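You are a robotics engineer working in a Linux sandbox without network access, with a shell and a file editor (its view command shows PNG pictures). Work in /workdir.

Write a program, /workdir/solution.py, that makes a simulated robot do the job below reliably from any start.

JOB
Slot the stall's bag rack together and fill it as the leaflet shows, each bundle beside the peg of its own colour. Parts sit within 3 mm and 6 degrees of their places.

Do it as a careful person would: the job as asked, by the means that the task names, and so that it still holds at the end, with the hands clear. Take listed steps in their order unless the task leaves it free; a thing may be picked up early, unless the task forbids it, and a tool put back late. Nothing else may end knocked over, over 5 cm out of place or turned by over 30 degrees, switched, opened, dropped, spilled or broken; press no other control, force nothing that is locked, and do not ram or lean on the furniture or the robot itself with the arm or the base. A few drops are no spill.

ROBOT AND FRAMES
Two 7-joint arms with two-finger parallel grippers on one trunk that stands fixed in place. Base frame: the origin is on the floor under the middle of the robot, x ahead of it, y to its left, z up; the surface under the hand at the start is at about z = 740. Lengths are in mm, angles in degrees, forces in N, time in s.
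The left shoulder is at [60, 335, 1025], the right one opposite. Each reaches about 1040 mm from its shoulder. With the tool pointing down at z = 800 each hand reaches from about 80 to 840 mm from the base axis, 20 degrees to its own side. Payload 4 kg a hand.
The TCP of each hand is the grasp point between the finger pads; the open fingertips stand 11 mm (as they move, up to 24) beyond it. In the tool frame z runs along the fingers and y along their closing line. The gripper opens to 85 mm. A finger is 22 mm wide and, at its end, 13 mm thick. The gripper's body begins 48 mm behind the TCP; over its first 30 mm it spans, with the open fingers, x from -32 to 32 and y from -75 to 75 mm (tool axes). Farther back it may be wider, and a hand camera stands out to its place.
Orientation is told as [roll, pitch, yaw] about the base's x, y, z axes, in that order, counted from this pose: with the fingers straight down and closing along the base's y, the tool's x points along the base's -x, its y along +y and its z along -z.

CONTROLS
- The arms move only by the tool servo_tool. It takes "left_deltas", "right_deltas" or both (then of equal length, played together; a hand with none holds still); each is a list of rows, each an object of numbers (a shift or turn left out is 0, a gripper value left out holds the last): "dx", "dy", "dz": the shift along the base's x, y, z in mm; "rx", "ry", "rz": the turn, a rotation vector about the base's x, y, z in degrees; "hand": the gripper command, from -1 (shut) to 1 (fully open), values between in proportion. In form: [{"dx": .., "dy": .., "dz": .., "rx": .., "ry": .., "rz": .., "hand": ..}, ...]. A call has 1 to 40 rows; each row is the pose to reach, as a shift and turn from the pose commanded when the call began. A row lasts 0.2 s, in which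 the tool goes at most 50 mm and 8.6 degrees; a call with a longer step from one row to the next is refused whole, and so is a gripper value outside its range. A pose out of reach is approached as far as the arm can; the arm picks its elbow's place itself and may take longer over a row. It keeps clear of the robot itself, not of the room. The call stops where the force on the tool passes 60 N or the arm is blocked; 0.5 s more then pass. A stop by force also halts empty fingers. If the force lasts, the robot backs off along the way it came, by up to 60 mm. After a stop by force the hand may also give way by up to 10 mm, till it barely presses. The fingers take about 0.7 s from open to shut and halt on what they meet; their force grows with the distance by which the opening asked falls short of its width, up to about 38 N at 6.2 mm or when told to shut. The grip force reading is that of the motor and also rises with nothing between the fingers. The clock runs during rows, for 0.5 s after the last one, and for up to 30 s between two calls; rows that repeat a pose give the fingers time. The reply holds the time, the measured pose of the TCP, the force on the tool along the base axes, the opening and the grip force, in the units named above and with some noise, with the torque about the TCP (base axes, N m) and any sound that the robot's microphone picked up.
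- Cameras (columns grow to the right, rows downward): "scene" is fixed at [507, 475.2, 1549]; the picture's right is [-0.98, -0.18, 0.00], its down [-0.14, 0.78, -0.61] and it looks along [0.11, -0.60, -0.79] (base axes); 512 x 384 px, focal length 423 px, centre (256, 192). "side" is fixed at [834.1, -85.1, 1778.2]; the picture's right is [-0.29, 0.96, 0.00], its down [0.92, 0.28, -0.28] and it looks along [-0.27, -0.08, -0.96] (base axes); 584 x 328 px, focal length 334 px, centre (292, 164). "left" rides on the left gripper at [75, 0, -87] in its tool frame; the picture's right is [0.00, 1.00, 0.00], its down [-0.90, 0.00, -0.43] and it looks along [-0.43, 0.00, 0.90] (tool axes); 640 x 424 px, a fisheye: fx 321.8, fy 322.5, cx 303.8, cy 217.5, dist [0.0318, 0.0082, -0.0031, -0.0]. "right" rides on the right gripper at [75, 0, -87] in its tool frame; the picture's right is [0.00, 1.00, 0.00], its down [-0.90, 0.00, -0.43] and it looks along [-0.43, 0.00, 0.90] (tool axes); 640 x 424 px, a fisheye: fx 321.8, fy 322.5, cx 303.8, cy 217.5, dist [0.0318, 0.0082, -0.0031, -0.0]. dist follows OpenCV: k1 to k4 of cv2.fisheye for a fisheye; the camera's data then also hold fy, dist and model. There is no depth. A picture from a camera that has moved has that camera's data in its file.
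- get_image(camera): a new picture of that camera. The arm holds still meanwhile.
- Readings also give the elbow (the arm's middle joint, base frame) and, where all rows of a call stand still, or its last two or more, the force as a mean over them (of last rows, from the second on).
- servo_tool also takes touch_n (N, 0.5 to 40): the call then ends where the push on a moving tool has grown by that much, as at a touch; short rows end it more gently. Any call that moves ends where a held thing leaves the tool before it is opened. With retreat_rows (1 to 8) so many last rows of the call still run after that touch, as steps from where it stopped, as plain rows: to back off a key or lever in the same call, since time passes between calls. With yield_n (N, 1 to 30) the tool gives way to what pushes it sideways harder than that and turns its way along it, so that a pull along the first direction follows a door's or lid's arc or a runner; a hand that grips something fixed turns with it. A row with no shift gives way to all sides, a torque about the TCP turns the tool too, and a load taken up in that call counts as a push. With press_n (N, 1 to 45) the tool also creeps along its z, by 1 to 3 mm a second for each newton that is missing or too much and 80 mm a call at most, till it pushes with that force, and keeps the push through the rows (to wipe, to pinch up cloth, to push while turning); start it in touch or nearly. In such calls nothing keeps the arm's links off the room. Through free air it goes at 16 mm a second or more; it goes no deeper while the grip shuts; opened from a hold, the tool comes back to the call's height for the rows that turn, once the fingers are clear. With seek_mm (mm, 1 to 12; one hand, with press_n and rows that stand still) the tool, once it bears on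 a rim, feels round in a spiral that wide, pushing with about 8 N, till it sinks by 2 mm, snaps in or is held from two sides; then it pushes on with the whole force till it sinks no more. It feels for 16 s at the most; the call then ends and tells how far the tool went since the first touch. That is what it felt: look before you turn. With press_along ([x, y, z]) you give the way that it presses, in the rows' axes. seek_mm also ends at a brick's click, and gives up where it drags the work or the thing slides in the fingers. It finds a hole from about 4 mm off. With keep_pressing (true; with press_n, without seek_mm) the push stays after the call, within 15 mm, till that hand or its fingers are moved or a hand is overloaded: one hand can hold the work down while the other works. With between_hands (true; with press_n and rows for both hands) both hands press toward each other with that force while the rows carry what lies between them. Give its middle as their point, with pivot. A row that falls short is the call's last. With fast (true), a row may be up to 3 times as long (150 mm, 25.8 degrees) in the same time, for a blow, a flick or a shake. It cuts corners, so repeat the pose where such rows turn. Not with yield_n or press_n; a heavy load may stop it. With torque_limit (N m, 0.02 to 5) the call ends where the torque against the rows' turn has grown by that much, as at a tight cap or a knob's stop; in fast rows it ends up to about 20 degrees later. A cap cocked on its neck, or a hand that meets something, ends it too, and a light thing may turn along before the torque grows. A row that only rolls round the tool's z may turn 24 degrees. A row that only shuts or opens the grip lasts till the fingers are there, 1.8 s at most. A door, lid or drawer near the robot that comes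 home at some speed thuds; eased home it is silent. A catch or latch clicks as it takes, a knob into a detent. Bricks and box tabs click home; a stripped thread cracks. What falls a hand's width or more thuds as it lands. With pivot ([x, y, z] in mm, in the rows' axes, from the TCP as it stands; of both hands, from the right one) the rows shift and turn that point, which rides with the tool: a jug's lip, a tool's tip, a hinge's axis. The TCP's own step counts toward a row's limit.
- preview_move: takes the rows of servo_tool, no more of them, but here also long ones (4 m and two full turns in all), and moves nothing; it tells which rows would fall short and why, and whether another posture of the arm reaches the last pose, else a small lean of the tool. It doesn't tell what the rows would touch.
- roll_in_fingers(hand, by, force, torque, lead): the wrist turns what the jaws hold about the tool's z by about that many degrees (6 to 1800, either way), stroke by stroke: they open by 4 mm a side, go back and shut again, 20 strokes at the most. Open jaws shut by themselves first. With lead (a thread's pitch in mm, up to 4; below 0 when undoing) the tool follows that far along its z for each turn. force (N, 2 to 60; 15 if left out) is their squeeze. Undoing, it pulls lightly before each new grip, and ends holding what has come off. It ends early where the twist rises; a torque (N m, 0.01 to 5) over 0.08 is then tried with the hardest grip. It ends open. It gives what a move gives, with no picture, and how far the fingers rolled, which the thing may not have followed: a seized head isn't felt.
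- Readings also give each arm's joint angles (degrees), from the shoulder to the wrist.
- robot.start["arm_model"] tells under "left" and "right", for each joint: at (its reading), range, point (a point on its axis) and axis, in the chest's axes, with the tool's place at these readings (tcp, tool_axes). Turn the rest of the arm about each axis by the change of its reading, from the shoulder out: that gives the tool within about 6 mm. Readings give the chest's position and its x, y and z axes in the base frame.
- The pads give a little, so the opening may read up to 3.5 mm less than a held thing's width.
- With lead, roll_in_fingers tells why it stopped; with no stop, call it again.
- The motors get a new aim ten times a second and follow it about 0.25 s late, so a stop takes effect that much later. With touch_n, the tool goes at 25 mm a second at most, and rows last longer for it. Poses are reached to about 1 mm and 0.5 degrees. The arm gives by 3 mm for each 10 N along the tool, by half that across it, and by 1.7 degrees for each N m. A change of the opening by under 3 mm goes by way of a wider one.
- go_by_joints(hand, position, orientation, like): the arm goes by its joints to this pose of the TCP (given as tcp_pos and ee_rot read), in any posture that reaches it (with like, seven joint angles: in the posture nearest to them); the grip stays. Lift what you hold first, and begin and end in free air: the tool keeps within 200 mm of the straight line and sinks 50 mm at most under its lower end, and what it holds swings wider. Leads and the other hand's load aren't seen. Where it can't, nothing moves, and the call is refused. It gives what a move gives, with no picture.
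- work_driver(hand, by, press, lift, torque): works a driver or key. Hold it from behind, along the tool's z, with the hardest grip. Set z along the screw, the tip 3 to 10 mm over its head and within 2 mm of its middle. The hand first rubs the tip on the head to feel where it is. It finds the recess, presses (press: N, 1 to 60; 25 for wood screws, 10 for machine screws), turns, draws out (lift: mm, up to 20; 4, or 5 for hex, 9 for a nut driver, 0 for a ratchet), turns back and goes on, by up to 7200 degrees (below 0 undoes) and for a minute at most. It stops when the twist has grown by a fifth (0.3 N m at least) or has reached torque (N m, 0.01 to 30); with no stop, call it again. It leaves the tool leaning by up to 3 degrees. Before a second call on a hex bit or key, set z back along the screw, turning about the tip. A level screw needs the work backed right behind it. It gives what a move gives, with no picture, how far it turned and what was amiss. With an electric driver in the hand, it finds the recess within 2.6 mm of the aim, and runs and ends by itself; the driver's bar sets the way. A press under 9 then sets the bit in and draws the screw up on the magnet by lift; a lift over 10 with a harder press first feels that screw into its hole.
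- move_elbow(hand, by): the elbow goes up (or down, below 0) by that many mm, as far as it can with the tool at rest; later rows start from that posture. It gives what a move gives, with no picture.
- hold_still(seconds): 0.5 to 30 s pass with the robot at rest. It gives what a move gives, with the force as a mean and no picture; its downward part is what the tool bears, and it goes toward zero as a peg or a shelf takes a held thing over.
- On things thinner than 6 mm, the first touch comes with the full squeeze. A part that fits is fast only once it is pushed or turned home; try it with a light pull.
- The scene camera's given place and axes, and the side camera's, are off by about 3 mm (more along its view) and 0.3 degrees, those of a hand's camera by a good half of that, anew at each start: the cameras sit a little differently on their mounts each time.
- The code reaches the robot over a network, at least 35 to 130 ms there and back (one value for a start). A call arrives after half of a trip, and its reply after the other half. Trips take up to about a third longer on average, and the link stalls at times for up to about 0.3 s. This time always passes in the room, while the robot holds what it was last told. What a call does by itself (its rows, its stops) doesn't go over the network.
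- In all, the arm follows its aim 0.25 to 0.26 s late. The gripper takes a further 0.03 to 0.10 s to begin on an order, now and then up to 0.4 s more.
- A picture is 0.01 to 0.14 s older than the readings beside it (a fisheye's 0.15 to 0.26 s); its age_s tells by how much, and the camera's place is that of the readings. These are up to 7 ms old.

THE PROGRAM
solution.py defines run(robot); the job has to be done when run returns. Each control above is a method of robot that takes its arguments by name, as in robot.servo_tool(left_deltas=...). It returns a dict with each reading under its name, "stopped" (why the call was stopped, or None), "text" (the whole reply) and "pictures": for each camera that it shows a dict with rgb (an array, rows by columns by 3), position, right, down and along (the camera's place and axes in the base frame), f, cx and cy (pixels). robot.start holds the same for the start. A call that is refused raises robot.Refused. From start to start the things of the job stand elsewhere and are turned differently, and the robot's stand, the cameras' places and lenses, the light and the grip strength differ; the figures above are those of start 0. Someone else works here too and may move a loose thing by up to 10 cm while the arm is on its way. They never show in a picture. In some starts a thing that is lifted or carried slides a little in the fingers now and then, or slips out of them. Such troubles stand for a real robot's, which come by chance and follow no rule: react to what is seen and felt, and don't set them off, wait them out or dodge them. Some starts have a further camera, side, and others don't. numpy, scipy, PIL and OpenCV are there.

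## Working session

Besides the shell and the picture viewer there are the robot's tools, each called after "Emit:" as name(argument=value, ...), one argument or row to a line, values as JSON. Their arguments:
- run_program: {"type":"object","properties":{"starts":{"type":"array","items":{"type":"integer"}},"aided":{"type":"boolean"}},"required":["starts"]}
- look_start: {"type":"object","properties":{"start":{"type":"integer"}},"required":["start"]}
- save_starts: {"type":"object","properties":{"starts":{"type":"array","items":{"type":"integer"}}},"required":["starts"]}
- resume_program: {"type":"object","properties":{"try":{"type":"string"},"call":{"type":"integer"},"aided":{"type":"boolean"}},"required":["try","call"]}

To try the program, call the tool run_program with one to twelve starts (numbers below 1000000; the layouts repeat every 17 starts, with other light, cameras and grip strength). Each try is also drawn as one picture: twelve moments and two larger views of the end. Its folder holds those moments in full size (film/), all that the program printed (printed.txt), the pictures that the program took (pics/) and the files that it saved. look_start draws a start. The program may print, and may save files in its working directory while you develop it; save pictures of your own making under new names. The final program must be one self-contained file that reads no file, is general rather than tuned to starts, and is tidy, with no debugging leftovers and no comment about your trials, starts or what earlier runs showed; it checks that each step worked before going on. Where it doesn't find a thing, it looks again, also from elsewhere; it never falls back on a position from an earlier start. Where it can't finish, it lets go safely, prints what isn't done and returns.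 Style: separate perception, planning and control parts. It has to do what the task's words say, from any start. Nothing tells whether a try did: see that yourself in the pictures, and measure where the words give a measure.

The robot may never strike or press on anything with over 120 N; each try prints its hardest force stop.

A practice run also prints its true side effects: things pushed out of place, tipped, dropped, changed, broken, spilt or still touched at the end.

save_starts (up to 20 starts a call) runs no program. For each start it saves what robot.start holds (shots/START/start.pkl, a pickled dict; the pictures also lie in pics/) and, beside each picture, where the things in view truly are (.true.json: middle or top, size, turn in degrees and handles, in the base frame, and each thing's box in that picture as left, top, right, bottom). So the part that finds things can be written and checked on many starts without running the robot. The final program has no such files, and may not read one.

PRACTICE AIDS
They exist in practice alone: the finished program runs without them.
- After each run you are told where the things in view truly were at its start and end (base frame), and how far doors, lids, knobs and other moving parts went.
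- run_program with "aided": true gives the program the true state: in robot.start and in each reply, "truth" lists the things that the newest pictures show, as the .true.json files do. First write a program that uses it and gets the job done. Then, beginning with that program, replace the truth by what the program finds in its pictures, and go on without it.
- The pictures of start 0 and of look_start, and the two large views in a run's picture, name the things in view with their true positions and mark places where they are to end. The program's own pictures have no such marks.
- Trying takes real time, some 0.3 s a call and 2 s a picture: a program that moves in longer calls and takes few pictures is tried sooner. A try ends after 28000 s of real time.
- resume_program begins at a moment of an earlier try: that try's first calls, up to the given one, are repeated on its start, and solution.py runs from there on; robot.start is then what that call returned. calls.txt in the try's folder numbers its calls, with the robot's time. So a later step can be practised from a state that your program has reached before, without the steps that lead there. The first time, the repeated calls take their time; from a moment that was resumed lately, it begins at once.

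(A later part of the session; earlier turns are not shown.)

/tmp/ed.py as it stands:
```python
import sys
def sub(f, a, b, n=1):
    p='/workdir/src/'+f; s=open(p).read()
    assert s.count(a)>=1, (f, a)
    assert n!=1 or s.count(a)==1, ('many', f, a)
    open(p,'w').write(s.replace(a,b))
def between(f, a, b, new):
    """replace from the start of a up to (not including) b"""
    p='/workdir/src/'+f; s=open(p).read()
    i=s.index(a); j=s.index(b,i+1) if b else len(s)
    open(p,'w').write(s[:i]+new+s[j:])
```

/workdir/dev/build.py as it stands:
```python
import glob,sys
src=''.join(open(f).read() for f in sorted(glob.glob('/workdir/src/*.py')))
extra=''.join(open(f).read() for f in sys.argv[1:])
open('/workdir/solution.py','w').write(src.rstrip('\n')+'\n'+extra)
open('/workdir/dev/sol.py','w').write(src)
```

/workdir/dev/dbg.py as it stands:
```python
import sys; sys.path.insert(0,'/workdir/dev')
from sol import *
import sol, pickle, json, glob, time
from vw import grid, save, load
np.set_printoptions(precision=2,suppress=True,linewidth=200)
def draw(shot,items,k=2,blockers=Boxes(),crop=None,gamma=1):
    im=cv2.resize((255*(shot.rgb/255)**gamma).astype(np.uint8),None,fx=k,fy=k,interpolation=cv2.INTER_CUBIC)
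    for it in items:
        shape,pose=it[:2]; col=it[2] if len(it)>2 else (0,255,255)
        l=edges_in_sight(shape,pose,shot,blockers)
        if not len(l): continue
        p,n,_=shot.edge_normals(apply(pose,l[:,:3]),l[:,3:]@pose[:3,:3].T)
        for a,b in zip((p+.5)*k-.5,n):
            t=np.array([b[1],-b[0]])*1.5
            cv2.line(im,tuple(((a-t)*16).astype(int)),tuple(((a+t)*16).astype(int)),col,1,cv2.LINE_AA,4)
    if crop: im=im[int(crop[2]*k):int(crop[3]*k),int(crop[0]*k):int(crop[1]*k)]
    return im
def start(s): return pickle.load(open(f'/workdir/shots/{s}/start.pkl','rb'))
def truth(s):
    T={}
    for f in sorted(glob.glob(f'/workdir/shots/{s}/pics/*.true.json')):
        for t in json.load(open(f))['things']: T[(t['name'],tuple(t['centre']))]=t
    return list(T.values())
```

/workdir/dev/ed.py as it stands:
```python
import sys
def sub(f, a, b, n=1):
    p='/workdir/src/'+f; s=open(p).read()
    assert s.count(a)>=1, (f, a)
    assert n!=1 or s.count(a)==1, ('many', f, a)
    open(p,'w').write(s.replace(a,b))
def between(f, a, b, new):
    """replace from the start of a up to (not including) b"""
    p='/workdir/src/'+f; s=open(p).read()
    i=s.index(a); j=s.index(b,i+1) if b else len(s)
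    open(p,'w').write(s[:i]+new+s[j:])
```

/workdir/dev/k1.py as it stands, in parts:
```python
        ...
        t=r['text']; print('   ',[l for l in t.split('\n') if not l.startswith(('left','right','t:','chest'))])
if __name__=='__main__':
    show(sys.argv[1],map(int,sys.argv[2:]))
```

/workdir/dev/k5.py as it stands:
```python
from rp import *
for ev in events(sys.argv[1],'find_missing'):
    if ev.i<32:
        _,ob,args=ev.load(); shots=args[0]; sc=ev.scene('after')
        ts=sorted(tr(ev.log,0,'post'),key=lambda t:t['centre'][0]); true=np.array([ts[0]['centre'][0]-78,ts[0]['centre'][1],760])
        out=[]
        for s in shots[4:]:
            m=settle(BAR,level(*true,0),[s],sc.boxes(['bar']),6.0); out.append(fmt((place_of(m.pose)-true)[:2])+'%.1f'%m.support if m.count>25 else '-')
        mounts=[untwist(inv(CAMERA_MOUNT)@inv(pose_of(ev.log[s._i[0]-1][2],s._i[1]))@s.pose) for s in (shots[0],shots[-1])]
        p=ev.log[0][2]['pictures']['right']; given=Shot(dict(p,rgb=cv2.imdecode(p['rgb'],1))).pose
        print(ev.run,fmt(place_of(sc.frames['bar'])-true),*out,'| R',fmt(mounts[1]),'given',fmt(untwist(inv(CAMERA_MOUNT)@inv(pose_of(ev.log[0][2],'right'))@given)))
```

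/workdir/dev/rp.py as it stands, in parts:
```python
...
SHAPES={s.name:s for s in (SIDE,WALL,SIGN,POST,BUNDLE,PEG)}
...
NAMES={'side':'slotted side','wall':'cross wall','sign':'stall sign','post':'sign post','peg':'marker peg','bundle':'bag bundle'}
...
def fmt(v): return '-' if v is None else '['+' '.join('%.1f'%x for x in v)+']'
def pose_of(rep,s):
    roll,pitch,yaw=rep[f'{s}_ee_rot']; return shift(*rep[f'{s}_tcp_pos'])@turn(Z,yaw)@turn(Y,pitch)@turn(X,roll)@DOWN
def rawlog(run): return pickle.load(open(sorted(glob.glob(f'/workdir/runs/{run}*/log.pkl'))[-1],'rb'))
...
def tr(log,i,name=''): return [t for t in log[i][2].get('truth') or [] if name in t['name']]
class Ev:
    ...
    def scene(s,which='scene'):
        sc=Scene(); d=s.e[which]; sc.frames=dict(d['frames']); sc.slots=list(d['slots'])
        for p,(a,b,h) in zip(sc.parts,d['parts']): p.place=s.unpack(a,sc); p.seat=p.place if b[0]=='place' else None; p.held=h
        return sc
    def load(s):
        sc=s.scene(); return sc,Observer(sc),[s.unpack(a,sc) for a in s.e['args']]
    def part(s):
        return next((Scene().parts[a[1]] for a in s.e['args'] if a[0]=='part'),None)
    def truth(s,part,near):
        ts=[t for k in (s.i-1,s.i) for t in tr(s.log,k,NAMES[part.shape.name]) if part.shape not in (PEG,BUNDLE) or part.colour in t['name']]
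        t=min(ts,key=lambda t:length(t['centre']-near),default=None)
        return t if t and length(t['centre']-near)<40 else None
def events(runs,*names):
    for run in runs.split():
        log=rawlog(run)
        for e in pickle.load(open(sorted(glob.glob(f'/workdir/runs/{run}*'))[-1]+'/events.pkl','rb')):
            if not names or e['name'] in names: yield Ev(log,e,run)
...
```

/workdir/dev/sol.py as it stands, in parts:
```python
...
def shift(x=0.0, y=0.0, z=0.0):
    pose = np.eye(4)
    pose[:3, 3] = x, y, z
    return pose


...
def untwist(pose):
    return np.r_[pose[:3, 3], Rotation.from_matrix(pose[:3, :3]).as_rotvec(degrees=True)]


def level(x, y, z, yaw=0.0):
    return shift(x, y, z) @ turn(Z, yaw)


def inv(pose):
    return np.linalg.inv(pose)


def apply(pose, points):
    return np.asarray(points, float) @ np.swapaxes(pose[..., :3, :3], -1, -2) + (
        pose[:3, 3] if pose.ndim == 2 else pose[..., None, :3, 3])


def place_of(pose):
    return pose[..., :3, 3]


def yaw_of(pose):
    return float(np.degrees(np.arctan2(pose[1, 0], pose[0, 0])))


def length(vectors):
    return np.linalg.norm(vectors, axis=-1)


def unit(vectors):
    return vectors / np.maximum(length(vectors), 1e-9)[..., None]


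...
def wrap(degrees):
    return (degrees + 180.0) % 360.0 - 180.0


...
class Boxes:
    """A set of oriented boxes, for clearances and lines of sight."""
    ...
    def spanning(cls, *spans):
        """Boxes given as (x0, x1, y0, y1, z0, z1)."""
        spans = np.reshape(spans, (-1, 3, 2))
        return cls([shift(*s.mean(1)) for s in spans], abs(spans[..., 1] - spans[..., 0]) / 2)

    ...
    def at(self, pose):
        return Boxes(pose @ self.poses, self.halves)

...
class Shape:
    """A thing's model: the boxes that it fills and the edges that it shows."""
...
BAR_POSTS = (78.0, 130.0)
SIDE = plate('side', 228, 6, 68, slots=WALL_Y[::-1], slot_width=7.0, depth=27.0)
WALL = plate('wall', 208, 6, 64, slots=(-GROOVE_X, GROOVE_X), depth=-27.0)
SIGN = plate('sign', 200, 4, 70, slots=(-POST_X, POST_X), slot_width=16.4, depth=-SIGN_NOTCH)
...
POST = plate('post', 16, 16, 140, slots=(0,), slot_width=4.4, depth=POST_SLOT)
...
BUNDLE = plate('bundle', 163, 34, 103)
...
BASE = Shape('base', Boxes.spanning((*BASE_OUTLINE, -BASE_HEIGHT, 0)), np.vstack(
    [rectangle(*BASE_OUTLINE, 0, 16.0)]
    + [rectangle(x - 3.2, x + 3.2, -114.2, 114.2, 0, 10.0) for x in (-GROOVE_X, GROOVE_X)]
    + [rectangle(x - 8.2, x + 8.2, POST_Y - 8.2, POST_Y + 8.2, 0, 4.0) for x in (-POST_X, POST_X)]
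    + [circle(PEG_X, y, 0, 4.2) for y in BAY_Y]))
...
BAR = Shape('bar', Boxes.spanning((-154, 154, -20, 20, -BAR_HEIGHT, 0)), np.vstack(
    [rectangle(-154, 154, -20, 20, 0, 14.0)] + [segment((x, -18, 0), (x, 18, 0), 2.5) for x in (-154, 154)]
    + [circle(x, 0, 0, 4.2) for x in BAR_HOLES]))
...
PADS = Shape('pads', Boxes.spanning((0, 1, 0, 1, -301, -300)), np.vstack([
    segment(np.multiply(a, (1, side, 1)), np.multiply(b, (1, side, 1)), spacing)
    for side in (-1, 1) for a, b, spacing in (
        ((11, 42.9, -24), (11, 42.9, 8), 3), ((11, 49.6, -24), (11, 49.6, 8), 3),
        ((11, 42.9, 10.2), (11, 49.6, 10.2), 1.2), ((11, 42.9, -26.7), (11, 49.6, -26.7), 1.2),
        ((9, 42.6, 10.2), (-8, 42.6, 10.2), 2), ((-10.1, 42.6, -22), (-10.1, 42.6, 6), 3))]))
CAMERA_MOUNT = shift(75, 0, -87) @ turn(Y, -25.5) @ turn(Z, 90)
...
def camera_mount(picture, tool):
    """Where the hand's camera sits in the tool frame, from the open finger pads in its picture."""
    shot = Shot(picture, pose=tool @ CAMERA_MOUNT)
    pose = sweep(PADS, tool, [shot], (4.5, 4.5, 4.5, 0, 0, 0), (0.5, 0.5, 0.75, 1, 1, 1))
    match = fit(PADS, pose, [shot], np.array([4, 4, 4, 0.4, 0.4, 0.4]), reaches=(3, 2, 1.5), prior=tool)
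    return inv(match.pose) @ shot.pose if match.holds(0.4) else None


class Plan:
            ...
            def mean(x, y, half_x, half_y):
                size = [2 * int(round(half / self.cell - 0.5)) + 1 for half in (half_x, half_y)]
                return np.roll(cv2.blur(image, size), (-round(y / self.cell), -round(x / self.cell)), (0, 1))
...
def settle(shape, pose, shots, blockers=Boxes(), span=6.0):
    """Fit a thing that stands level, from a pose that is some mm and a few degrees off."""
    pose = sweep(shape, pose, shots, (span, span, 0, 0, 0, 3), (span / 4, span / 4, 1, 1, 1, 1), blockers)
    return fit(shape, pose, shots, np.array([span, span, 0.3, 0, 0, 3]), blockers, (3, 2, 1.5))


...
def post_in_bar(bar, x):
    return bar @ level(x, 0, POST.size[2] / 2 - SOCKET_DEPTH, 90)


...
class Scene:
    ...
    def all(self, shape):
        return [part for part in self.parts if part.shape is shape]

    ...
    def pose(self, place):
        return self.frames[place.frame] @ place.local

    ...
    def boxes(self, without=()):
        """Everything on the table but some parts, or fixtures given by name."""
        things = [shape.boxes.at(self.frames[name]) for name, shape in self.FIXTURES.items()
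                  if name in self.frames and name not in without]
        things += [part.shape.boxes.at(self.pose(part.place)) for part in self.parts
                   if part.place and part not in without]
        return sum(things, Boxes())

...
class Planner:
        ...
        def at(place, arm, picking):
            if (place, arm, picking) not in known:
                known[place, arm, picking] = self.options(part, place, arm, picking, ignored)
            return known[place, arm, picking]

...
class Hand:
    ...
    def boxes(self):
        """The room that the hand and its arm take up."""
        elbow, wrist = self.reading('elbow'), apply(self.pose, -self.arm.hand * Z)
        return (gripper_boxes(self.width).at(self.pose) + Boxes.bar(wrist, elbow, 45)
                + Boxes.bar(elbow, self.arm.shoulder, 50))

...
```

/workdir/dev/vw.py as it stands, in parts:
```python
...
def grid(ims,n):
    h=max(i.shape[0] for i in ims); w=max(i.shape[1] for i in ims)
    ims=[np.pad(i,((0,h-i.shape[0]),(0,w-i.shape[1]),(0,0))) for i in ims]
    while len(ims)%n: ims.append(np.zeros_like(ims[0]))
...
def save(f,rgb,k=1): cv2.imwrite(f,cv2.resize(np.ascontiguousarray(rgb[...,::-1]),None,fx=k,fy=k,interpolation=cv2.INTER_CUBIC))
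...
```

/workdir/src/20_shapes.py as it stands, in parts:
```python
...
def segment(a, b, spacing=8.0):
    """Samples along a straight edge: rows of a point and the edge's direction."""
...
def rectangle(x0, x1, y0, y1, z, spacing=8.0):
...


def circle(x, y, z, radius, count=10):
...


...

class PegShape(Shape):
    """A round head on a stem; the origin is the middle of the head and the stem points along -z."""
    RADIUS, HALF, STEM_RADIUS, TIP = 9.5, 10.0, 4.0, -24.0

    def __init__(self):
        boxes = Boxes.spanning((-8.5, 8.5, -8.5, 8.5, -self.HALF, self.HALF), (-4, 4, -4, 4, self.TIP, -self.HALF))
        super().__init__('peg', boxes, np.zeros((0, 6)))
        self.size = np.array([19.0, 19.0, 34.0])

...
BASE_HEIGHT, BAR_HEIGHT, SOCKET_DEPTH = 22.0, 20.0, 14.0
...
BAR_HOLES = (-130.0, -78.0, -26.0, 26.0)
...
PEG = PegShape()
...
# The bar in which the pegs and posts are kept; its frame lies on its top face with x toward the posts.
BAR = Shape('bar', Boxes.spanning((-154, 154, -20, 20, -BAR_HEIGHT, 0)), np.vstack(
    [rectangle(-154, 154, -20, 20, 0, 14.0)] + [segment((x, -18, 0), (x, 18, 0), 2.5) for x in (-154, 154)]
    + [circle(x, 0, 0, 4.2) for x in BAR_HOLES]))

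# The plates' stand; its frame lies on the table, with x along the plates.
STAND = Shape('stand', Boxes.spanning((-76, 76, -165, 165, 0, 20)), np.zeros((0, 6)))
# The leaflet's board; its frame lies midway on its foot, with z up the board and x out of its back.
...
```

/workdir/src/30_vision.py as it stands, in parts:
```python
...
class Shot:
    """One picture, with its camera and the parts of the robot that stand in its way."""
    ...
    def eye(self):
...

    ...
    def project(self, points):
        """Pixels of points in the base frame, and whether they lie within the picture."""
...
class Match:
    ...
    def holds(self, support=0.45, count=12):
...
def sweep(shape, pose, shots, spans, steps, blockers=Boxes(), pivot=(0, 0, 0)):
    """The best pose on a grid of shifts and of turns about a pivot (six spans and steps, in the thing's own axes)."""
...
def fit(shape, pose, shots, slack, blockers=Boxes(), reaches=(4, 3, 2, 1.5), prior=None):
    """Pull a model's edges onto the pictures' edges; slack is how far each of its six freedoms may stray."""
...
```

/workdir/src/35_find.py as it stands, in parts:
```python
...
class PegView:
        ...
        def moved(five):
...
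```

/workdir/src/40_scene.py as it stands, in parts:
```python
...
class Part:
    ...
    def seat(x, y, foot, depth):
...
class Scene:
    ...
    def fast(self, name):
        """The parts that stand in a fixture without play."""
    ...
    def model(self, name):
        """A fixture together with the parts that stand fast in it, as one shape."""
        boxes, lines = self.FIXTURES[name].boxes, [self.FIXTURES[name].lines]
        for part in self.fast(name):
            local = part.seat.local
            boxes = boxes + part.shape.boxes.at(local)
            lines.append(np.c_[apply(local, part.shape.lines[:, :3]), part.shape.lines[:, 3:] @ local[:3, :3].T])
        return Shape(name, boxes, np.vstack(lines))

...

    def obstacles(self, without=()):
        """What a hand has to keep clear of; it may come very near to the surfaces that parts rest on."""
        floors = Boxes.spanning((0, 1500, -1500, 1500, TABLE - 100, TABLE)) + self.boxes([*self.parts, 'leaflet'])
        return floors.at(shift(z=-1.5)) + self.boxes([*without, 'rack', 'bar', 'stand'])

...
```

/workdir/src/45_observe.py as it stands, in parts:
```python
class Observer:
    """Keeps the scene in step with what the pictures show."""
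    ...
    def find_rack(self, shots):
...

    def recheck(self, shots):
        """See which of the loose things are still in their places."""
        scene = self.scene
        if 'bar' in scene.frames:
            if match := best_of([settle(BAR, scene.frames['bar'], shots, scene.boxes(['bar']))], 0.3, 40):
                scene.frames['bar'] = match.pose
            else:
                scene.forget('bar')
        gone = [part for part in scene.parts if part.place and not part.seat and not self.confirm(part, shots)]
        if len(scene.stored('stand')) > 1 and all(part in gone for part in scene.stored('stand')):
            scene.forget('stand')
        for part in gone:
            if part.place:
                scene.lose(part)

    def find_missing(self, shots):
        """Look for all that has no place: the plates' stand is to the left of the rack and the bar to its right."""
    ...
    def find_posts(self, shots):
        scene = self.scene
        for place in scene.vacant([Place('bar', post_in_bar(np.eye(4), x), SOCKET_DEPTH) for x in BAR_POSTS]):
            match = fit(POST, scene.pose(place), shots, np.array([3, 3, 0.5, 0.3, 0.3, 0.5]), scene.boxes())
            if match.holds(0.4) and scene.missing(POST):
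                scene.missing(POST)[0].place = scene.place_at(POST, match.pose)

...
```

```bash
cd /workdir/dev; export OMP_NUM_THREADS=1; python3 build.py; for r in 015_start47 015_start44 015_start38 015_start36 015_start39 011_start18 011_start19 011_start23; do python3 k5.py $r 2>&1 | tail -1; done; python3 - <<'E'
from rp import *
log=rawlog('015_start47')
print([ (t['name'],t['centre']) for t in log[0][2]['truth']][:30]); print(log[0][2]['truth'][0])
print({k:v for k,v in log[0][2]['pictures']['right'].items() if k!='rgb'})
E
```

```text
015_start47 [4.3 0.6 -0.4] [1.5 -0.9]0.7 [2.6 -1.5]0.9 [4.5 0.1]0.8 [4.0 -0.9]0.9 [4.1 0.3]0.8 [2.1 0.5]0.7 [-0.4 1.4]0.9 | R [0.8 0.8 0.2 0.3 -0.0 -0.0] given [-0.0 -1.9 -0.4 -0.2 -0.1 0.1]
015_start44 [1.3 0.7 0.4] [1.6 -0.1]0.8 [3.1 0.7]0.9 [1.2 0.8]1.0 [1.2 1.8]0.8 [1.2 1.6]0.8 [0.2 0.7]0.9 [0.8 -0.4]0.9 | R [-0.7 -3.8 0.7 -0.1 -0.2 0.2] given [-1.8 -0.1 0.6 0.1 0.2 -0.1]
015_start38 [1.3 -1.4 0.3] [0.9 -1.4]0.8 [1.9 -1.2]0.7 [0.2 -1.6]1.0 [4.4 -2.7]0.8 [3.7 -1.2]0.8 [1.1 1.6]0.8 [1.1 3.3]0.9 | R [0.5 -0.5 -0.1 0.2 -0.0 -0.1] given [1.5 0.1 0.2 0.0 -0.0 -0.1]
015_start36 [2.0 -1.3 -0.3] [2.1 -0.4]0.8 [1.7 -0.4]0.9 [0.8 -1.7]1.0 [1.8 -4.9]0.9 [4.3 -1.9]0.9 [3.0 3.0]0.9 [1.8 1.8]0.9 | R [-0.7 0.9 -2.1 0.1 0.1 -0.2] given [-1.2 0.2 0.3 0.1 -0.0 0.0]
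015_start39 [0.4 0.0 -0.9] [0.5 -2.1]0.8 [0.9 -1.4]0.9 [0.2 -1.0]0.9 [3.7 -2.3]0.9 [-1.3 -0.2]0.7 [0.3 0.3]0.8 [0.6 2.6]0.8 | R [-0.1 -0.2 -2.4 0.3 0.2 0.1] given [0.1 0.5 -1.7 -0.0 -0.1 0.0]
011_start18 [1.0 0.3 -0.2] [0.8 -1.7]0.8 [0.6 -1.8]0.9 [-1.6 -0.9]1.0 [2.2 -1.1]0.8 [4.8 0.8]0.7 [-0.3 0.9]0.9 [1.0 2.3]0.9 | R [-0.1 1.2 -1.5 0.3 0.0 -0.2] given [-0.5 1.5 -0.2 -0.1 -0.1 0.1]
IndexError: list index out of range
IndexError: list index out of range
[('rack base', [543.0, -54.0, 751.0]), ('cross wall', [360.0, 225.0, 778.0]), ('cross wall', [400.0, 225.0, 778.0]), ('cross wall', [440.0, 225.0, 778.0]), ('cross wall', [480.0, 222.0, 778.0]), ('cross wall', [520.0, 225.0, 778.0]), ('slotted side', [560.0, 225.0, 780.0]), ('slotted side', [600.0, 225.0, 780.0]), ('stall sign', [642.0, 225.0, 781.0]), ('sign post', [571.0, -220.0, 816.0]), ('sign post', [623.0, -220.0, 816.0]), ('orange bag bundle', [513.0, -357.0, 791.0]), ('orange marker peg', [415.0, -220.0, 763.0]), ('purple bag bundle', [388.0, -381.0, 791.0]), ('purple marker peg', [519.0, -220.0, 763.0]), ('green bag bundle', [750.0, -295.0, 791.0])]
{'name': 'rack base', 'centre': [543.0, -54.0, 751.0], 'size': [246.0, 278.0, 22.0], 'yaw': 90.0, 'tilt': 0, 'foot_top_z': [740.0, 762.0]}
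{'position': array([ 438.7, -174.7, 1107. ]), 'right': array([0., 1., 0.]), 'down': array([ 0.9 , -0.  ,  0.43]), 'along': array([ 0.43,  0.  , -0.9 ]), 'f': 321.8, 'cx': 303.8, 'cy': 217.5, 'fy': 322.5, 'dist': array([ 0.03,  0.01, -0.  , -0.  ]), 'model': 'fisheye', 'age_s': 0.194, '_i': (0, 'right')}
```

```bash
cd /workdir/dev; export OMP_NUM_THREADS=1; cat > k6.py <<'E'
from rp import *
def true_model(ts,sc):
    items=[]
    for t in ts:
        n=t['name']; c=np.array(t['centre'])
        shp=next((SHAPES[k] for k,v in NAMES.items() if v in n),None)
        if n=='rack base':
            f=sc.frames['rack']; m=place_of(BASE.boxes.at(f).poses[0]); items.append((BASE,shift(*(c-m)[:2])@level(*place_of(f),round(yaw_of(f)/90)*90+wrap(t['yaw']*4)/4)))
        elif shp in (SIDE,WALL,SIGN,BUNDLE,POST):
            ps=[p for p in sc.all(shp) if p.place and length(place_of(sc.pose(p.place))-c)<9]
            if ps:
                y=yaw_of(sc.pose(ps[0].place)); items.append((shp,level(c[0],c[1],740+shp.size[2]/2+(0 if shp is BUNDLE else 6),y+wrap((t['yaw']-y)*4)/4)))
    ps=sorted([t['centre'] for t in ts if 'post' in t['name']])
    if len(ps)==2:
        d=unit(np.subtract(ps[1],ps[0])); 
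        if d@sc.frames['bar'][:3,0]<0: d=-d; ps=ps[::-1]
        items.append((BAR,level(*(ps[0]-78*d)[:2],760,np.degrees(np.arctan2(d[1],d[0])))))
    return items
def compose(items,frame):
    bx=Boxes(); ls=[]
    for s,p in items:
        p=inv(frame)@p; bx=bx+s.boxes.at(p); ls.append(np.c_[apply(p,s.lines[:,:3]),s.lines[:,3:]@p[:3,:3].T])
    return Shape('all',bx,np.vstack(ls))
if __name__=='__main__':
  for ev in events(sys.argv[1],'find_missing'):
    if ev.i<32:
        _,ob,args=ev.load(); shots=args[0]; sc=ev.scene('after')
        items=true_model(tr(ev.log,0),sc); res={'left':[],'right':[]}
        for s in shots:
            m=compose(items,s.pose)
            g=sweep(m,s.pose,[s],(0,0,0,1,1,0),(1,1,1,.2,.2,1))
            r=fit(m,g,[s],np.array([3,3,3,.5,.5,.5]),prior=s.pose)
            true=s.pose@inv(r.pose)@s.pose
            e=untwist(inv(s.pose)@true); res[s._i[1]].append(e)
            if len(sys.argv)>2: print(s._i,place_of(s.pose).round(),fmt(e[:3]),e[3:].round(2),round(r.support,2),r.count)
        for k,v in res.items():
            s=[s for s in shots if s._i[1]==k][0]
            v=np.array(v); far=np.c_[v[:,0]+330*np.radians(v[:,4]),v[:,1]-330*np.radians(v[:,3])]
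            print(ev.run,k,'mean',fmt(v.mean(0)[:3]),v.mean(0)[3:].round(2),'sd',fmt(v.std(0)[:3]),v.std(0)[3:].round(2),'far',fmt(far.mean(0)),fmt(far.std(0)))
E
python3 k6.py 015_start47 v; python3 k6.py "015_start44 015_start38 015_start36 015_start39 015_start34 015_start37"
```

```text
(2, 'left') [ 465.  119. 1080.] [1.2 0.1 0.5] [-0.26 -0.13  0.06] 0.86 1006
(4, 'left') [ 644.  120. 1080.] [1.4 1.4 0.4] [-0.18 -0.31 -0.13] 0.77 967
(6, 'left') [ 680.  178. 1081.] [1.1 1.4 -0.2] [ 0.1  -0.04  0.14] 0.73 1130
(8, 'left') [ 541.  324. 1081.] [-1.7 1.2 -0.0] [-0.07  0.33 -0.04] 0.85 1066
(11, 'right') [ 543. -188. 1075.] [0.5 1.0 1.4] [0.05 0.15 0.11] 0.82 534
(13, 'right') [ 413. -478. 1076.] [0.6 0.1 0.1] [-0.13  0.2   0.06] 0.81 521
(15, 'right') [ 543. -478. 1076.] [0.4 -0.6 1.8] [-0.13  0.16  0.04] 0.77 512
(17, 'right') [ 673. -478. 1075.] [0.7 -0.5 1.5] [-0.14  0.05  0.04] 0.76 505
(19, 'right') [ 737. -353. 1076.] [-0.3 0.2 0.1] [-0.08  0.13 -0.03] 0.75 580
(21, 'right') [ 643. -209. 1076.] [0.6 -0.1 -0.0] [-0.05  0.03  0.  ] 0.73 590
(23, 'right') [ 463. -209. 1075.] [-0.2 1.4 1.0] [0.08 0.08 0.06] 0.84 619
015_start47 left mean [0.5 1.0 0.2] [-0.1  -0.04  0.01] sd [1.3 0.5 0.3] [0.14 0.23 0.1 ] far [0.3 1.6] [0.4 0.5]
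015_start47 right mean [0.3 0.2 0.8] [-0.06  0.11  0.04] sd [0.4 0.7 0.7] [0.08 0.06 0.04] far [1.0 0.6] [0.5 0.3]
015_start44 left mean [0.3 0.0 0.3] [-0.25  0.07 -0.06] sd [1.0 0.7 0.4] [0.09 0.11 0.14] far [0.7 1.5] [0.6 0.7]
015_start44 right mean [-0.3 0.2 0.0] [ 0.09  0.22 -0.09] sd [1.0 1.2 1.1] [0.18 0.2  0.15] far [1.0 -0.4] [0.6 0.6]
015_start38 left mean [0.2 0.1 0.2] [-0.08 -0.07 -0.02] sd [1.1 0.6 0.7] [0.07 0.13 0.23] far [-0.2 0.6] [0.5 0.9]
015_start38 right mean [0.5 0.4 0.7] [-0.17 -0.03  0.01] sd [0.7 0.9 0.9] [0.11 0.06 0.06] far [0.3 1.4] [0.5 0.7]
015_start36 left mean [0.0 0.4 0.4] [-0.09  0.02  0.06] sd [1.2 0.9 0.7] [0.2  0.16 0.07] far [0.2 0.9] [0.5 0.3]
015_start36 right mean [-0.3 1.1 -2.3] [-0.09 -0.01 -0.02] sd [1.2 1.0 0.5] [0.09 0.17 0.15] far [-0.3 1.6] [1.0 1.0]
015_start39 left mean [0.2 0.3 0.4] [-0.1  -0.02  0.03] sd [0.5 1.2 0.6] [0.2  0.04 0.1 ] far [0.2 0.9] [0.5 0.6]
015_start39 right mean [0.7 -0.3 -0.2] [-0.18 -0.09  0.04] sd [0.8 1.0 0.7] [0.14 0.13 0.17] far [0.1 0.7] [0.4 0.8]
015_start34 left mean [-0.3 -0.3 0.3] [-0.24  0.05  0.02] sd [1.2 0.6 0.5] [0.05 0.16 0.06] far [0.0 1.2] [0.7 0.4]
015_start34 right mean [0.8 0.5 0.8] [-0.13 -0.12  0.05] sd [1.2 0.8 0.7] [0.17 0.1  0.11] far [0.1 1.3] [0.9 0.7]
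015_start37 left mean [0.3 0.3 0.2] [ 0.1   0.1  -0.02] sd [0.9 1.0 0.6] [0.04 0.17 0.12] far [0.9 -0.3] [0.4 0.8]
015_start37 right mean [0.5 0.1 0.2] [-0.22 -0.02  0.03] sd [0.9 0.8 0.9] [0.12 0.1  0.18] far [0.4 1.4] [0.6 0.7]
```

```bash
cd /workdir/dev; export OMP_NUM_THREADS=1; cat > k7.py <<'E'
from k6 import *
for ev in events(sys.argv[1],'find_missing'):
    if ev.i<32:
        _,ob,args=ev.load(); shots=args[0]; sc=ev.scene('after')
        items=true_model(tr(ev.log,0),sc); ims=[]
        bar=items[-1][1]
        for s in shots[5:11]:
            u,v=s.project(place_of(bar))[0]; u=int(np.clip(u,200,440)); v=int(np.clip(v,150,270))
            its=[items[-1]]+[(POST,post_in_bar(bar,x),(255,0,255)) for x in BAR_POSTS]
            ims.append(draw(s,its,k=2,crop=(u-200,u+200,v-150,v+150),blockers=sc.boxes(['bar'])))
        save('../v/a.png',grid(ims[1:5],2))
E
python3 k7.py 015_start47
```

```text
(no output)
```

View /workdir/v/a.png

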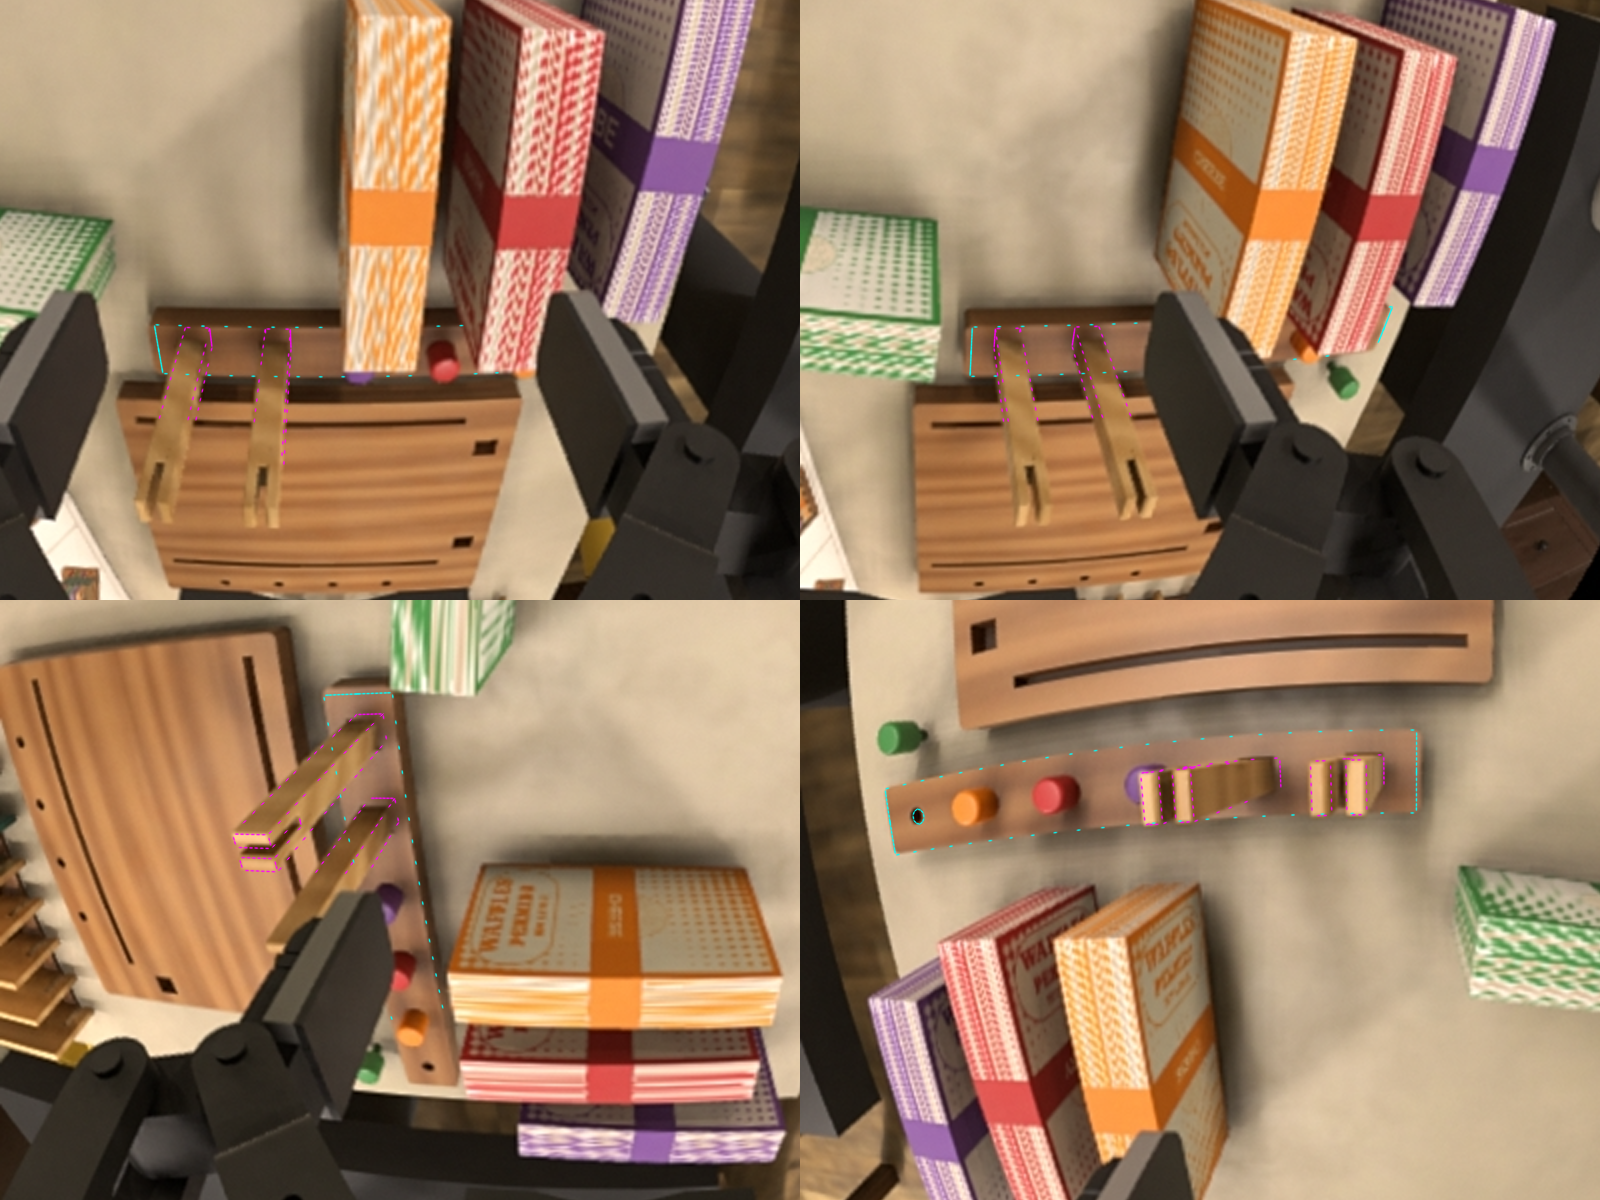

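```bash
cd /workdir/dev; export OMP_NUM_THREADS=1; cat k4.py; ls ../runs/01[01]*/events.pkl | wc -l; cat > k8.py <<'E'
from k6 import *
def mount(picture,tool,rot):
    shot = Shot(picture, pose=tool @ CAMERA_MOUNT)
    pose = sweep(PADS, tool, [shot], (4.5, 4.5, 4.5, 0, 0, 0), (0.5, 0.5, 0.75, 1, 1, 1))
    match = fit(PADS, pose, [shot], np.array([4, 4, 4, rot,rot,rot]), reaches=(3, 2, 1.5), prior=tool)
    return inv(match.pose) @ shot.pose
R={}
for ev in events(sys.argv[1],'find_missing','survey','find_all'):
    if ev.i<32:
        _,ob,args=ev.load(); shots=args[0]; sc=ev.scene('after')
        items=true_model(tr(ev.log,0),sc)
        for side in ('left','right'):
            p=ev.log[0][2]['pictures'][side]; p=dict(p,rgb=cv2.imdecode(p['rgb'],1)); tool=pose_of(ev.log[0][2],side)
            old=mount(p,tool,.4); trues=[]
            for s in [s for s in shots if s._i[1]==side]:
                m=compose(items,s.pose); g=sweep(m,s.pose,[s],(0,0,0,1,1,0),(1,1,1,.2,.2,1))
                r=fit(m,g,[s],np.array([3,3,3,.5,.5,.5]),prior=s.pose); trues.append(old@inv(r.pose)@s.pose)
            for name,new in (('nom',CAMERA_MOUNT),('.4',old),('.2',mount(p,tool,.2)),('.1',mount(p,tool,.1)),('0',mount(p,tool,.001))):
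                v=np.array([untwist(inv(new)@t) for t in trues]).mean(0)
                R.setdefault(name,[]).append(np.r_[v,v[0]+330*np.radians(v[4]),v[1]-330*np.radians(v[3])])
for k,v in R.items(): print(k,np.mean(v,0).round(2),np.std(v,0).round(2),len(v))
E
python3 k8.py "015_start44 015_start38 015_start36 015_start39 015_start34 015_start37 015_start47 014_start5 011_start18"
```

```text
from rp import *
import resource
for ev in events(sys.argv[1],'find_missing'):
    t0=time.time(); sc,ob,args=ev.load(); shots=args[0]
    ob.find_missing(shots); print(ev.run,ev.i,[str(p) for p in sc.parts if not p.place and not p.held],[place_of(sc.pose(p.place)).round() for p in sc.all(BUNDLE) if p.place],round(time.time()-t0,1),resource.getrusage(0).ru_maxrss//1024)
16Traceback (most recent call last):
  File "/workdir/dev/k8.py", line 8, in <module>
    for ev in events(sys.argv[1],'find_missing','survey','find_all'):
              ~~~~~~^^^^^^^^^^^^^^^^^^^^^^^^^^^^^^^^^^^^^^^^^^^^^^^^
  File "/workdir/dev/rp.py", line 103, in events
    log=rawlog(run)
  File "/workdir/dev/rp.py", line 71, in rawlog
    def rawlog(run): return pickle.load(open(sorted(glob.glob(f'/workdir/runs/{run}*/log.pkl'))[-1],'rb'))
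                                             ~~~~~~~~~~~~~~~~~~~~~~~~~~~~~~~~~~~~~~~~~~~~~~~~~~^^^^
IndexError: list index out of range
```

```bash
cd /workdir/dev; export OMP_NUM_THREADS=1; ls ../runs/01*/events.pkl | tr '\n' ' '; df -h /workdir | tail -1; python3 k8.py "015_start44 015_start38 015_start36 015_start39 015_start34 015_start37 015_start47 011_start18"
```

```text
../runs/010_start0/events.pkl ../runs/010_start12/events.pkl ../runs/010_start13/events.pkl ../runs/010_start2/events.pkl ../runs/010_start3/events.pkl ../runs/010_start5/events.pkl ../runs/011_start18/events.pkl ../runs/011_start21/events.pkl ../runs/011_start24/events.pkl ../runs/011_start25/events.pkl ../runs/011_start26/events.pkl ../runs/011_start27/events.pkl ../runs/011_start28/events.pkl ../runs/011_start31/events.pkl ../runs/011_start32/events.pkl ../runs/011_start33/events.pkl ../runs/015_start34/events.pkl ../runs/015_start36/events.pkl ../runs/015_start37/events.pkl ../runs/015_start38/events.pkl ../runs/015_start39/events.pkl ../runs/015_start44/events.pkl ../runs/015_start47/events.pkl /dev/vda        252G  5.8G   76G   8% /
nom [ 0.1   0.82 -0.44 -0.01  0.08  0.02  0.54  0.88] [1.09 0.99 1.99 0.11 0.11 0.14 1.05 1.35] 16
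.4 [ 0.23  0.31  0.16 -0.11 -0.    0.01  0.23  0.92] [0.32 0.38 0.7  0.1  0.09 0.04 0.46 0.58] 16
.2 [ 0.14  0.42  0.14 -0.04  0.04 -0.    0.37  0.65] [0.34 0.38 0.71 0.11 0.09 0.04 0.46 0.62] 16
.1 [ 0.1   0.48  0.08 -0.02  0.07  0.02  0.49  0.58] [0.37 0.38 0.76 0.11 0.11 0.11 0.57 0.66] 16
0 [ 0.09  0.49  0.09 -0.01  0.08  0.02  0.54  0.55] [0.37 0.4  0.74 0.11 0.11 0.14 0.61 0.68] 16
```

```bash
cd /workdir/dev; export OMP_NUM_THREADS=1; PYTHONPATH=. python3 - <<'E'
from ed import *
sub('30_vision.py',"np.array([4, 4, 4, 0.4, 0.4, 0.4])","np.array([4, 4, 4, 0.2, 0.2, 0.2])")
between('20_shapes.py',"BAR = Shape(","\n# The plates' stand",'''BAR = Shape('bar', Boxes.spanning((-154, 154, -20, 20, -BAR_HEIGHT, 0)), np.vstack(
    [rectangle(-154, 154, -20, 20, z, 14.0) for z in (0, -BAR_HEIGHT)] + [circle(x, 0, 0, 4.2) for x in BAR_HOLES]
    + [segment((x, -18, z), (x, 18, z), 2.5) for x in (-154, 154) for z in (0, -BAR_HEIGHT)]))
''')
sub('45_observe.py',"""            match = fit(POST, scene.pose(place), shots, np.array([3, 3, 0.5, 0.3, 0.3, 0.5]), scene.boxes())
""","""            match = settle(POST, scene.pose(place), shots, scene.boxes())
""")
E
python3 build.py; cat > v1.py <<'E'
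"""first survey regression"""
from k6 import *
import builtins
ALL=' '.join(f.split('/')[-2] for f in sorted(glob.glob('/workdir/runs/01[015-9]*/events.pkl')))
def first_survey(run):
    for ev in events(run):
        if any(a[0]=='list' and len(a[1])>=10 for a in ev.e['args']):
            _,_,args=ev.load(); return ev,[a for a in args if isinstance(a,list)][0]
def errors(sc,ts):
    out=[]
    for t in ts:
        shp=next((SHAPES[k] for k,v in NAMES.items() if v in t['name']),None)
        if shp:
            ps=[apply(sc.pose(p.place),[0,0,-7*(shp is PEG)]) for p in sc.all(shp) if p.place and (shp not in (PEG,BUNDLE) or p.colour in t['name'])]
            e=min([length(p-t['centre']) for p in ps],default=99); out.append((round(float(e),1),t['name']))
    return sorted(out)[::-1]
if __name__=='__main__':
  for run in (sys.argv[1] if len(sys.argv)>1 else ALL).split():
    ev,shots=first_survey(run); t0=time.time(); sol.print=lambda *a:None
    sc=Scene(); ob=Observer(sc)
    if hasattr(ob,'look_over'): ob.find_rack(shots); ob.look_over(shots)
    else: ob.find_rack(shots); ob.find_missing(shots)
    ts=tr(ev.log,0) or truth(int(run.split('start')[1])%17); e=errors(sc,ts)
    ps=[place_of(sc.pose(p.place)) for p in sc.all(POST) if p.place]
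    print(run,[str(p) for p in sc.parts if not p.place],e[:2],'mean %.1f'%np.mean([x[0] for x in e]),'posts in bar',[fmt(apply(inv(sc.frames['bar']),p)[:2]) for p in ps],round(time.time()-t0))
E
A=$(python3 -c "from v1 import *; print(ALL)"); set -- $A; (python3 v1.py "${*:1:12}" > /tmp/o1 2>&1 &  python3 v1.py "${*:13}" > /tmp/o2 2>&1; wait); cat /tmp/o1 /tmp/o2
```

```text
010_start0 [] [(1.4, 'stall sign'), (1.4, 'purple bag bundle')] mean 1.0 posts in bar ['[76.3 1.0]', '[128.5 1.7]'] 20
010_start12 [] [(2.9, 'cross wall'), (2.0, 'cross wall')] mean 1.1 posts in bar ['[77.8 -0.1]', '[130.0 -0.0]'] 18
010_start13 [] [(3.9, 'sign post'), (2.8, 'stall sign')] mean 1.4 posts in bar ['[78.7 -0.3]', '[127.4 0.0]'] 19
010_start2 [] [(2.6, 'stall sign'), (1.9, 'slotted side')] mean 1.3 posts in bar ['[78.3 0.1]', '[130.3 0.4]'] 19
010_start3 [] [(2.8, 'cross wall'), (2.6, 'stall sign')] mean 1.6 posts in bar ['[77.2 0.2]', '[129.3 -0.3]'] 20
010_start5 [] [(2.1, 'cross wall'), (1.9, 'stall sign')] mean 1.1 posts in bar ['[78.9 -0.0]', '[130.9 0.1]'] 20
011_start18 [] [(2.5, 'cross wall'), (2.5, 'cross wall')] mean 1.8 posts in bar ['[76.9 1.9]', '[128.8 1.8]'] 19
011_start21 [] [(1.5, 'purple bag bundle'), (1.1, 'green bag bundle')] mean 0.9 posts in bar ['[77.0 0.9]', '[129.4 0.5]'] 20
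011_start24 [] [(4.0, 'sign post'), (2.7, 'stall sign')] mean 1.6 posts in bar ['[75.9 1.2]', '[130.7 -0.8]'] 23
011_start25 [] [(2.3, 'stall sign'), (1.1, 'purple bag bundle')] mean 1.1 posts in bar ['[77.9 -0.4]', '[130.5 -1.5]'] 23
011_start26 [] [(3.6, 'green bag bundle'), (1.7, 'orange bag bundle')] mean 1.0 posts in bar ['[76.2 -0.2]', '[128.8 -1.2]'] 27
011_start27 [] [(2.4, 'stall sign'), (2.2, 'purple bag bundle')] mean 1.6 posts in bar ['[77.0 -0.2]', '[129.2 -0.9]'] 26
011_start28 [] [(1.6, 'purple bag bundle'), (1.4, 'stall sign')] mean 1.0 posts in bar ['[78.0 0.1]', '[130.8 -0.0]'] 19
011_start31 [] [(2.3, 'purple bag bundle'), (2.0, 'green bag bundle')] mean 1.3 posts in bar ['[77.5 0.6]', '[129.6 -0.8]'] 18
011_start32 [] [(3.8, 'cross wall'), (3.1, 'stall sign')] mean 1.4 posts in bar ['[77.0 0.0]', '[129.4 0.1]'] 20
011_start33 [] [(4.4, 'purple marker peg'), (2.7, 'stall sign')] mean 1.8 posts in bar ['[77.6 -1.6]', '[129.6 -1.0]'] 20
015_start34 [] [(2.6, 'stall sign'), (2.1, 'purple bag bundle')] mean 1.3 posts in bar ['[78.6 0.3]', '[130.9 -0.7]'] 20
015_start36 [] [(2.6, 'stall sign'), (1.8, 'orange marker peg')] mean 1.2 posts in bar ['[76.4 2.3]', '[128.4 3.2]'] 20
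015_start37 [] [(2.5, 'sign post'), (2.3, 'green bag bundle')] mean 1.3 posts in bar ['[77.1 0.5]', '[129.2 0.9]'] 21
015_start38 [] [(2.0, 'stall sign'), (1.7, 'green bag bundle')] mean 1.0 posts in bar ['[77.3 0.5]', '[129.0 0.1]'] 20
015_start39 [] [(1.9, 'stall sign'), (1.2, 'cross wall')] mean 0.9 posts in bar ['[77.4 -0.4]', '[129.9 -0.1]'] 22
015_start44 [] [(3.1, 'stall sign'), (2.4, 'cross wall')] mean 1.4 posts in bar ['[77.8 0.4]', '[129.2 -0.8]'] 23
015_start47 ['post', 'post'] [(99.0, 'sign post'), (99.0, 'sign post')] mean 14.5 posts in bar [] 31Traceback (most recent call last):
  File "<stdin>", line 2, in <module>
  File "/workdir/dev/ed.py", line 4, in sub
    assert s.count(a)>=1, (f, a)
           ^^^^^^^^^^^^^
AssertionError: ('30_vision.py', 'np.array([4, 4, 4, 0.4, 0.4, 0.4])')
```

```bash
cd /workdir/dev; export OMP_NUM_THREADS=1; PYTHONPATH=. python3 - <<'E'
from ed import *
sub('35_find.py',"np.array([4, 4, 4, 0.4, 0.4, 0.4])","np.array([4, 4, 4, 0.2, 0.2, 0.2])")
between('20_shapes.py',"BAR = Shape(","\n# The plates' stand",'''BAR = Shape('bar', Boxes.spanning((-154, 154, -20, 20, -BAR_HEIGHT, 0)), np.vstack(
    [rectangle(-154, 154, -20, 20, z, 14.0) for z in (0, -BAR_HEIGHT)] + [circle(x, 0, 0, 4.2) for x in BAR_HOLES]
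    + [segment((x, -18, z), (x, 18, z), 2.5) for x in (-154, 154) for z in (0, -BAR_HEIGHT)]))
''')
sub('45_observe.py',"""            match = fit(POST, scene.pose(place), shots, np.array([3, 3, 0.5, 0.3, 0.3, 0.5]), scene.boxes())
""","""            match = settle(POST, scene.pose(place), shots, scene.boxes(), 4.0)
""")
sub('20_shapes.py','''class PegShape(Shape):''','''def assembly(members):
    """Shapes, each given with its pose, as one shape."""
    lines = [np.c_[apply(pose, shape.lines[:, :3]), shape.lines[:, 3:] @ pose[:3, :3].T] for shape, pose in members]
    return Shape('assembly', sum((shape.boxes.at(pose) for shape, pose in members), Boxes()), np.vstack(lines))


class PegShape(Shape):''')
between('40_scene.py',"        boxes, lines = self.FIXTURES[name].boxes","    def obstacles(",'''        return assembly([(self.FIXTURES[name], np.eye(4))] + [(part.shape, part.seat.local) for part in self.fast(name)])

    def things(self, without=()):
        """The shapes and poses of everything on the table but some parts, or fixtures given by name."""
        return ([(shape, self.frames[name]) for name, shape in self.FIXTURES.items()
                 if name in self.frames and name not in without]
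                + [(part.shape, self.pose(part.place)) for part in self.parts if part.place and part not in without])

    def boxes(self, without=()):
        return sum((shape.boxes.at(pose) for shape, pose in self.things(without)), Boxes())

''')
sub('45_observe.py','''    def recheck(self, shots):''','''    def tie(self, shots):
        """The shots with their cameras moved a little, so that they agree with all that is known of the table."""
        tied = []
        for shot in shots:
            model = assembly([(shape, inv(shot.pose) @ pose) for shape, pose in self.scene.things()])
            guess = sweep(model, shot.pose, [shot], (0, 0, 0, 0.6, 0.6, 0), (1, 1, 1, 0.2, 0.2, 1))
            match = fit(model, guess, [shot], np.array([1, 1, 1, 0.2, 0.2, 0.2]), reaches=(3, 2, 1.5), prior=shot.pose)
            tied.append(shot.moved(shot.pose @ inv(match.pose)) if match.holds(0.4, 60) else shot)
        return tied

    def recheck(self, shots):''')
E
python3 build.py; A=$(python3 -c "from v1 import *; print(ALL)"); set -- $A; (python3 v1.py "${*:1:12}" > /tmp/o1 2>&1 &  python3 v1.py "${*:13}" > /tmp/o2 2>&1; wait); cat /tmp/o1 /tmp/o2 | cut -c5-
```

```text
start0 [] [(1.4, 'stall sign'), (1.4, 'purple bag bundle')] mean 1.1 posts in bar ['[76.3 0.8]', '[128.4 1.4]'] 26
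start12 [] [(2.9, 'cross wall'), (2.0, 'cross wall')] mean 1.2 posts in bar ['[77.5 -0.1]', '[129.6 0.1]'] 24
start13 [] [(2.8, 'stall sign'), (1.8, 'slotted side')] mean 1.2 posts in bar ['[75.0 0.3]', '[127.3 0.2]'] 21
start2 [] [(2.6, 'stall sign'), (1.9, 'slotted side')] mean 1.3 posts in bar ['[77.9 -0.0]', '[129.9 0.3]'] 23
start3 [] [(2.8, 'cross wall'), (2.6, 'stall sign')] mean 1.5 posts in bar ['[77.1 0.1]', '[129.1 -0.3]'] 24
start5 [] [(2.1, 'cross wall'), (1.9, 'stall sign')] mean 1.1 posts in bar ['[78.4 -0.0]', '[130.6 -0.0]'] 23
start18 [] [(2.5, 'cross wall'), (2.5, 'cross wall')] mean 1.8 posts in bar ['[76.9 1.7]', '[128.8 1.7]'] 18
start21 [] [(1.5, 'purple bag bundle'), (1.3, 'sign post')] mean 0.9 posts in bar ['[76.7 1.3]', '[128.8 0.1]'] 20
start24 [] [(2.7, 'stall sign'), (2.0, 'purple marker peg')] mean 1.4 posts in bar ['[75.1 0.0]', '[127.6 -0.1]'] 20
start25 [] [(2.3, 'stall sign'), (1.2, 'sign post')] mean 1.1 posts in bar ['[75.6 -0.2]', '[128.0 -1.0]'] 20
start26 [] [(3.6, 'green bag bundle'), (1.7, 'orange bag bundle')] mean 1.0 posts in bar ['[74.8 0.0]', '[127.1 -0.5]'] 22
start27 [] [(2.5, 'sign post'), (2.4, 'stall sign')] mean 1.7 posts in bar ['[74.3 0.6]', '[127.1 -0.2]'] 18
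start28 [] [(1.6, 'purple bag bundle'), (1.4, 'stall sign')] mean 0.9 posts in bar ['[77.2 0.0]', '[129.2 0.1]'] 25
start31 [] [(2.3, 'purple bag bundle'), (2.0, 'green bag bundle')] mean 1.3 posts in bar ['[77.4 0.5]', '[129.7 0.1]'] 19
start32 [] [(3.8, 'cross wall'), (3.1, 'stall sign')] mean 1.4 posts in bar ['[76.9 0.1]', '[129.2 0.1]'] 24
start33 [] [(4.4, 'purple marker peg'), (2.7, 'stall sign')] mean 1.8 posts in bar ['[77.7 -1.2]', '[129.7 -0.4]'] 23
start34 [] [(2.6, 'stall sign'), (2.1, 'purple bag bundle')] mean 1.3 posts in bar ['[78.8 0.8]', '[130.7 0.3]'] 23
start36 [] [(2.6, 'stall sign'), (1.8, 'sign post')] mean 1.2 posts in bar ['[76.5 1.0]', '[126.7 1.9]'] 23
start37 [] [(2.5, 'sign post'), (2.3, 'green bag bundle')] mean 1.3 posts in bar ['[77.0 0.1]', '[129.3 0.4]'] 20
start38 [] [(2.0, 'stall sign'), (1.8, 'sign post')] mean 1.1 posts in bar ['[76.9 1.3]', '[128.7 0.6]'] 19
start39 [] [(2.0, 'sign post'), (1.9, 'stall sign')] mean 1.0 posts in bar ['[77.4 -0.5]', '[129.9 -2.0]'] 20
start44 [] [(3.1, 'stall sign'), (2.4, 'cross wall')] mean 1.4 posts in bar ['[77.2 -1.2]', '[128.7 -1.2]'] 20
start47 [] [(2.4, 'cross wall'), (2.3, 'cross wall')] mean 1.4 posts in bar ['[74.0 0.6]', '[126.5 0.3]'] 22
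```

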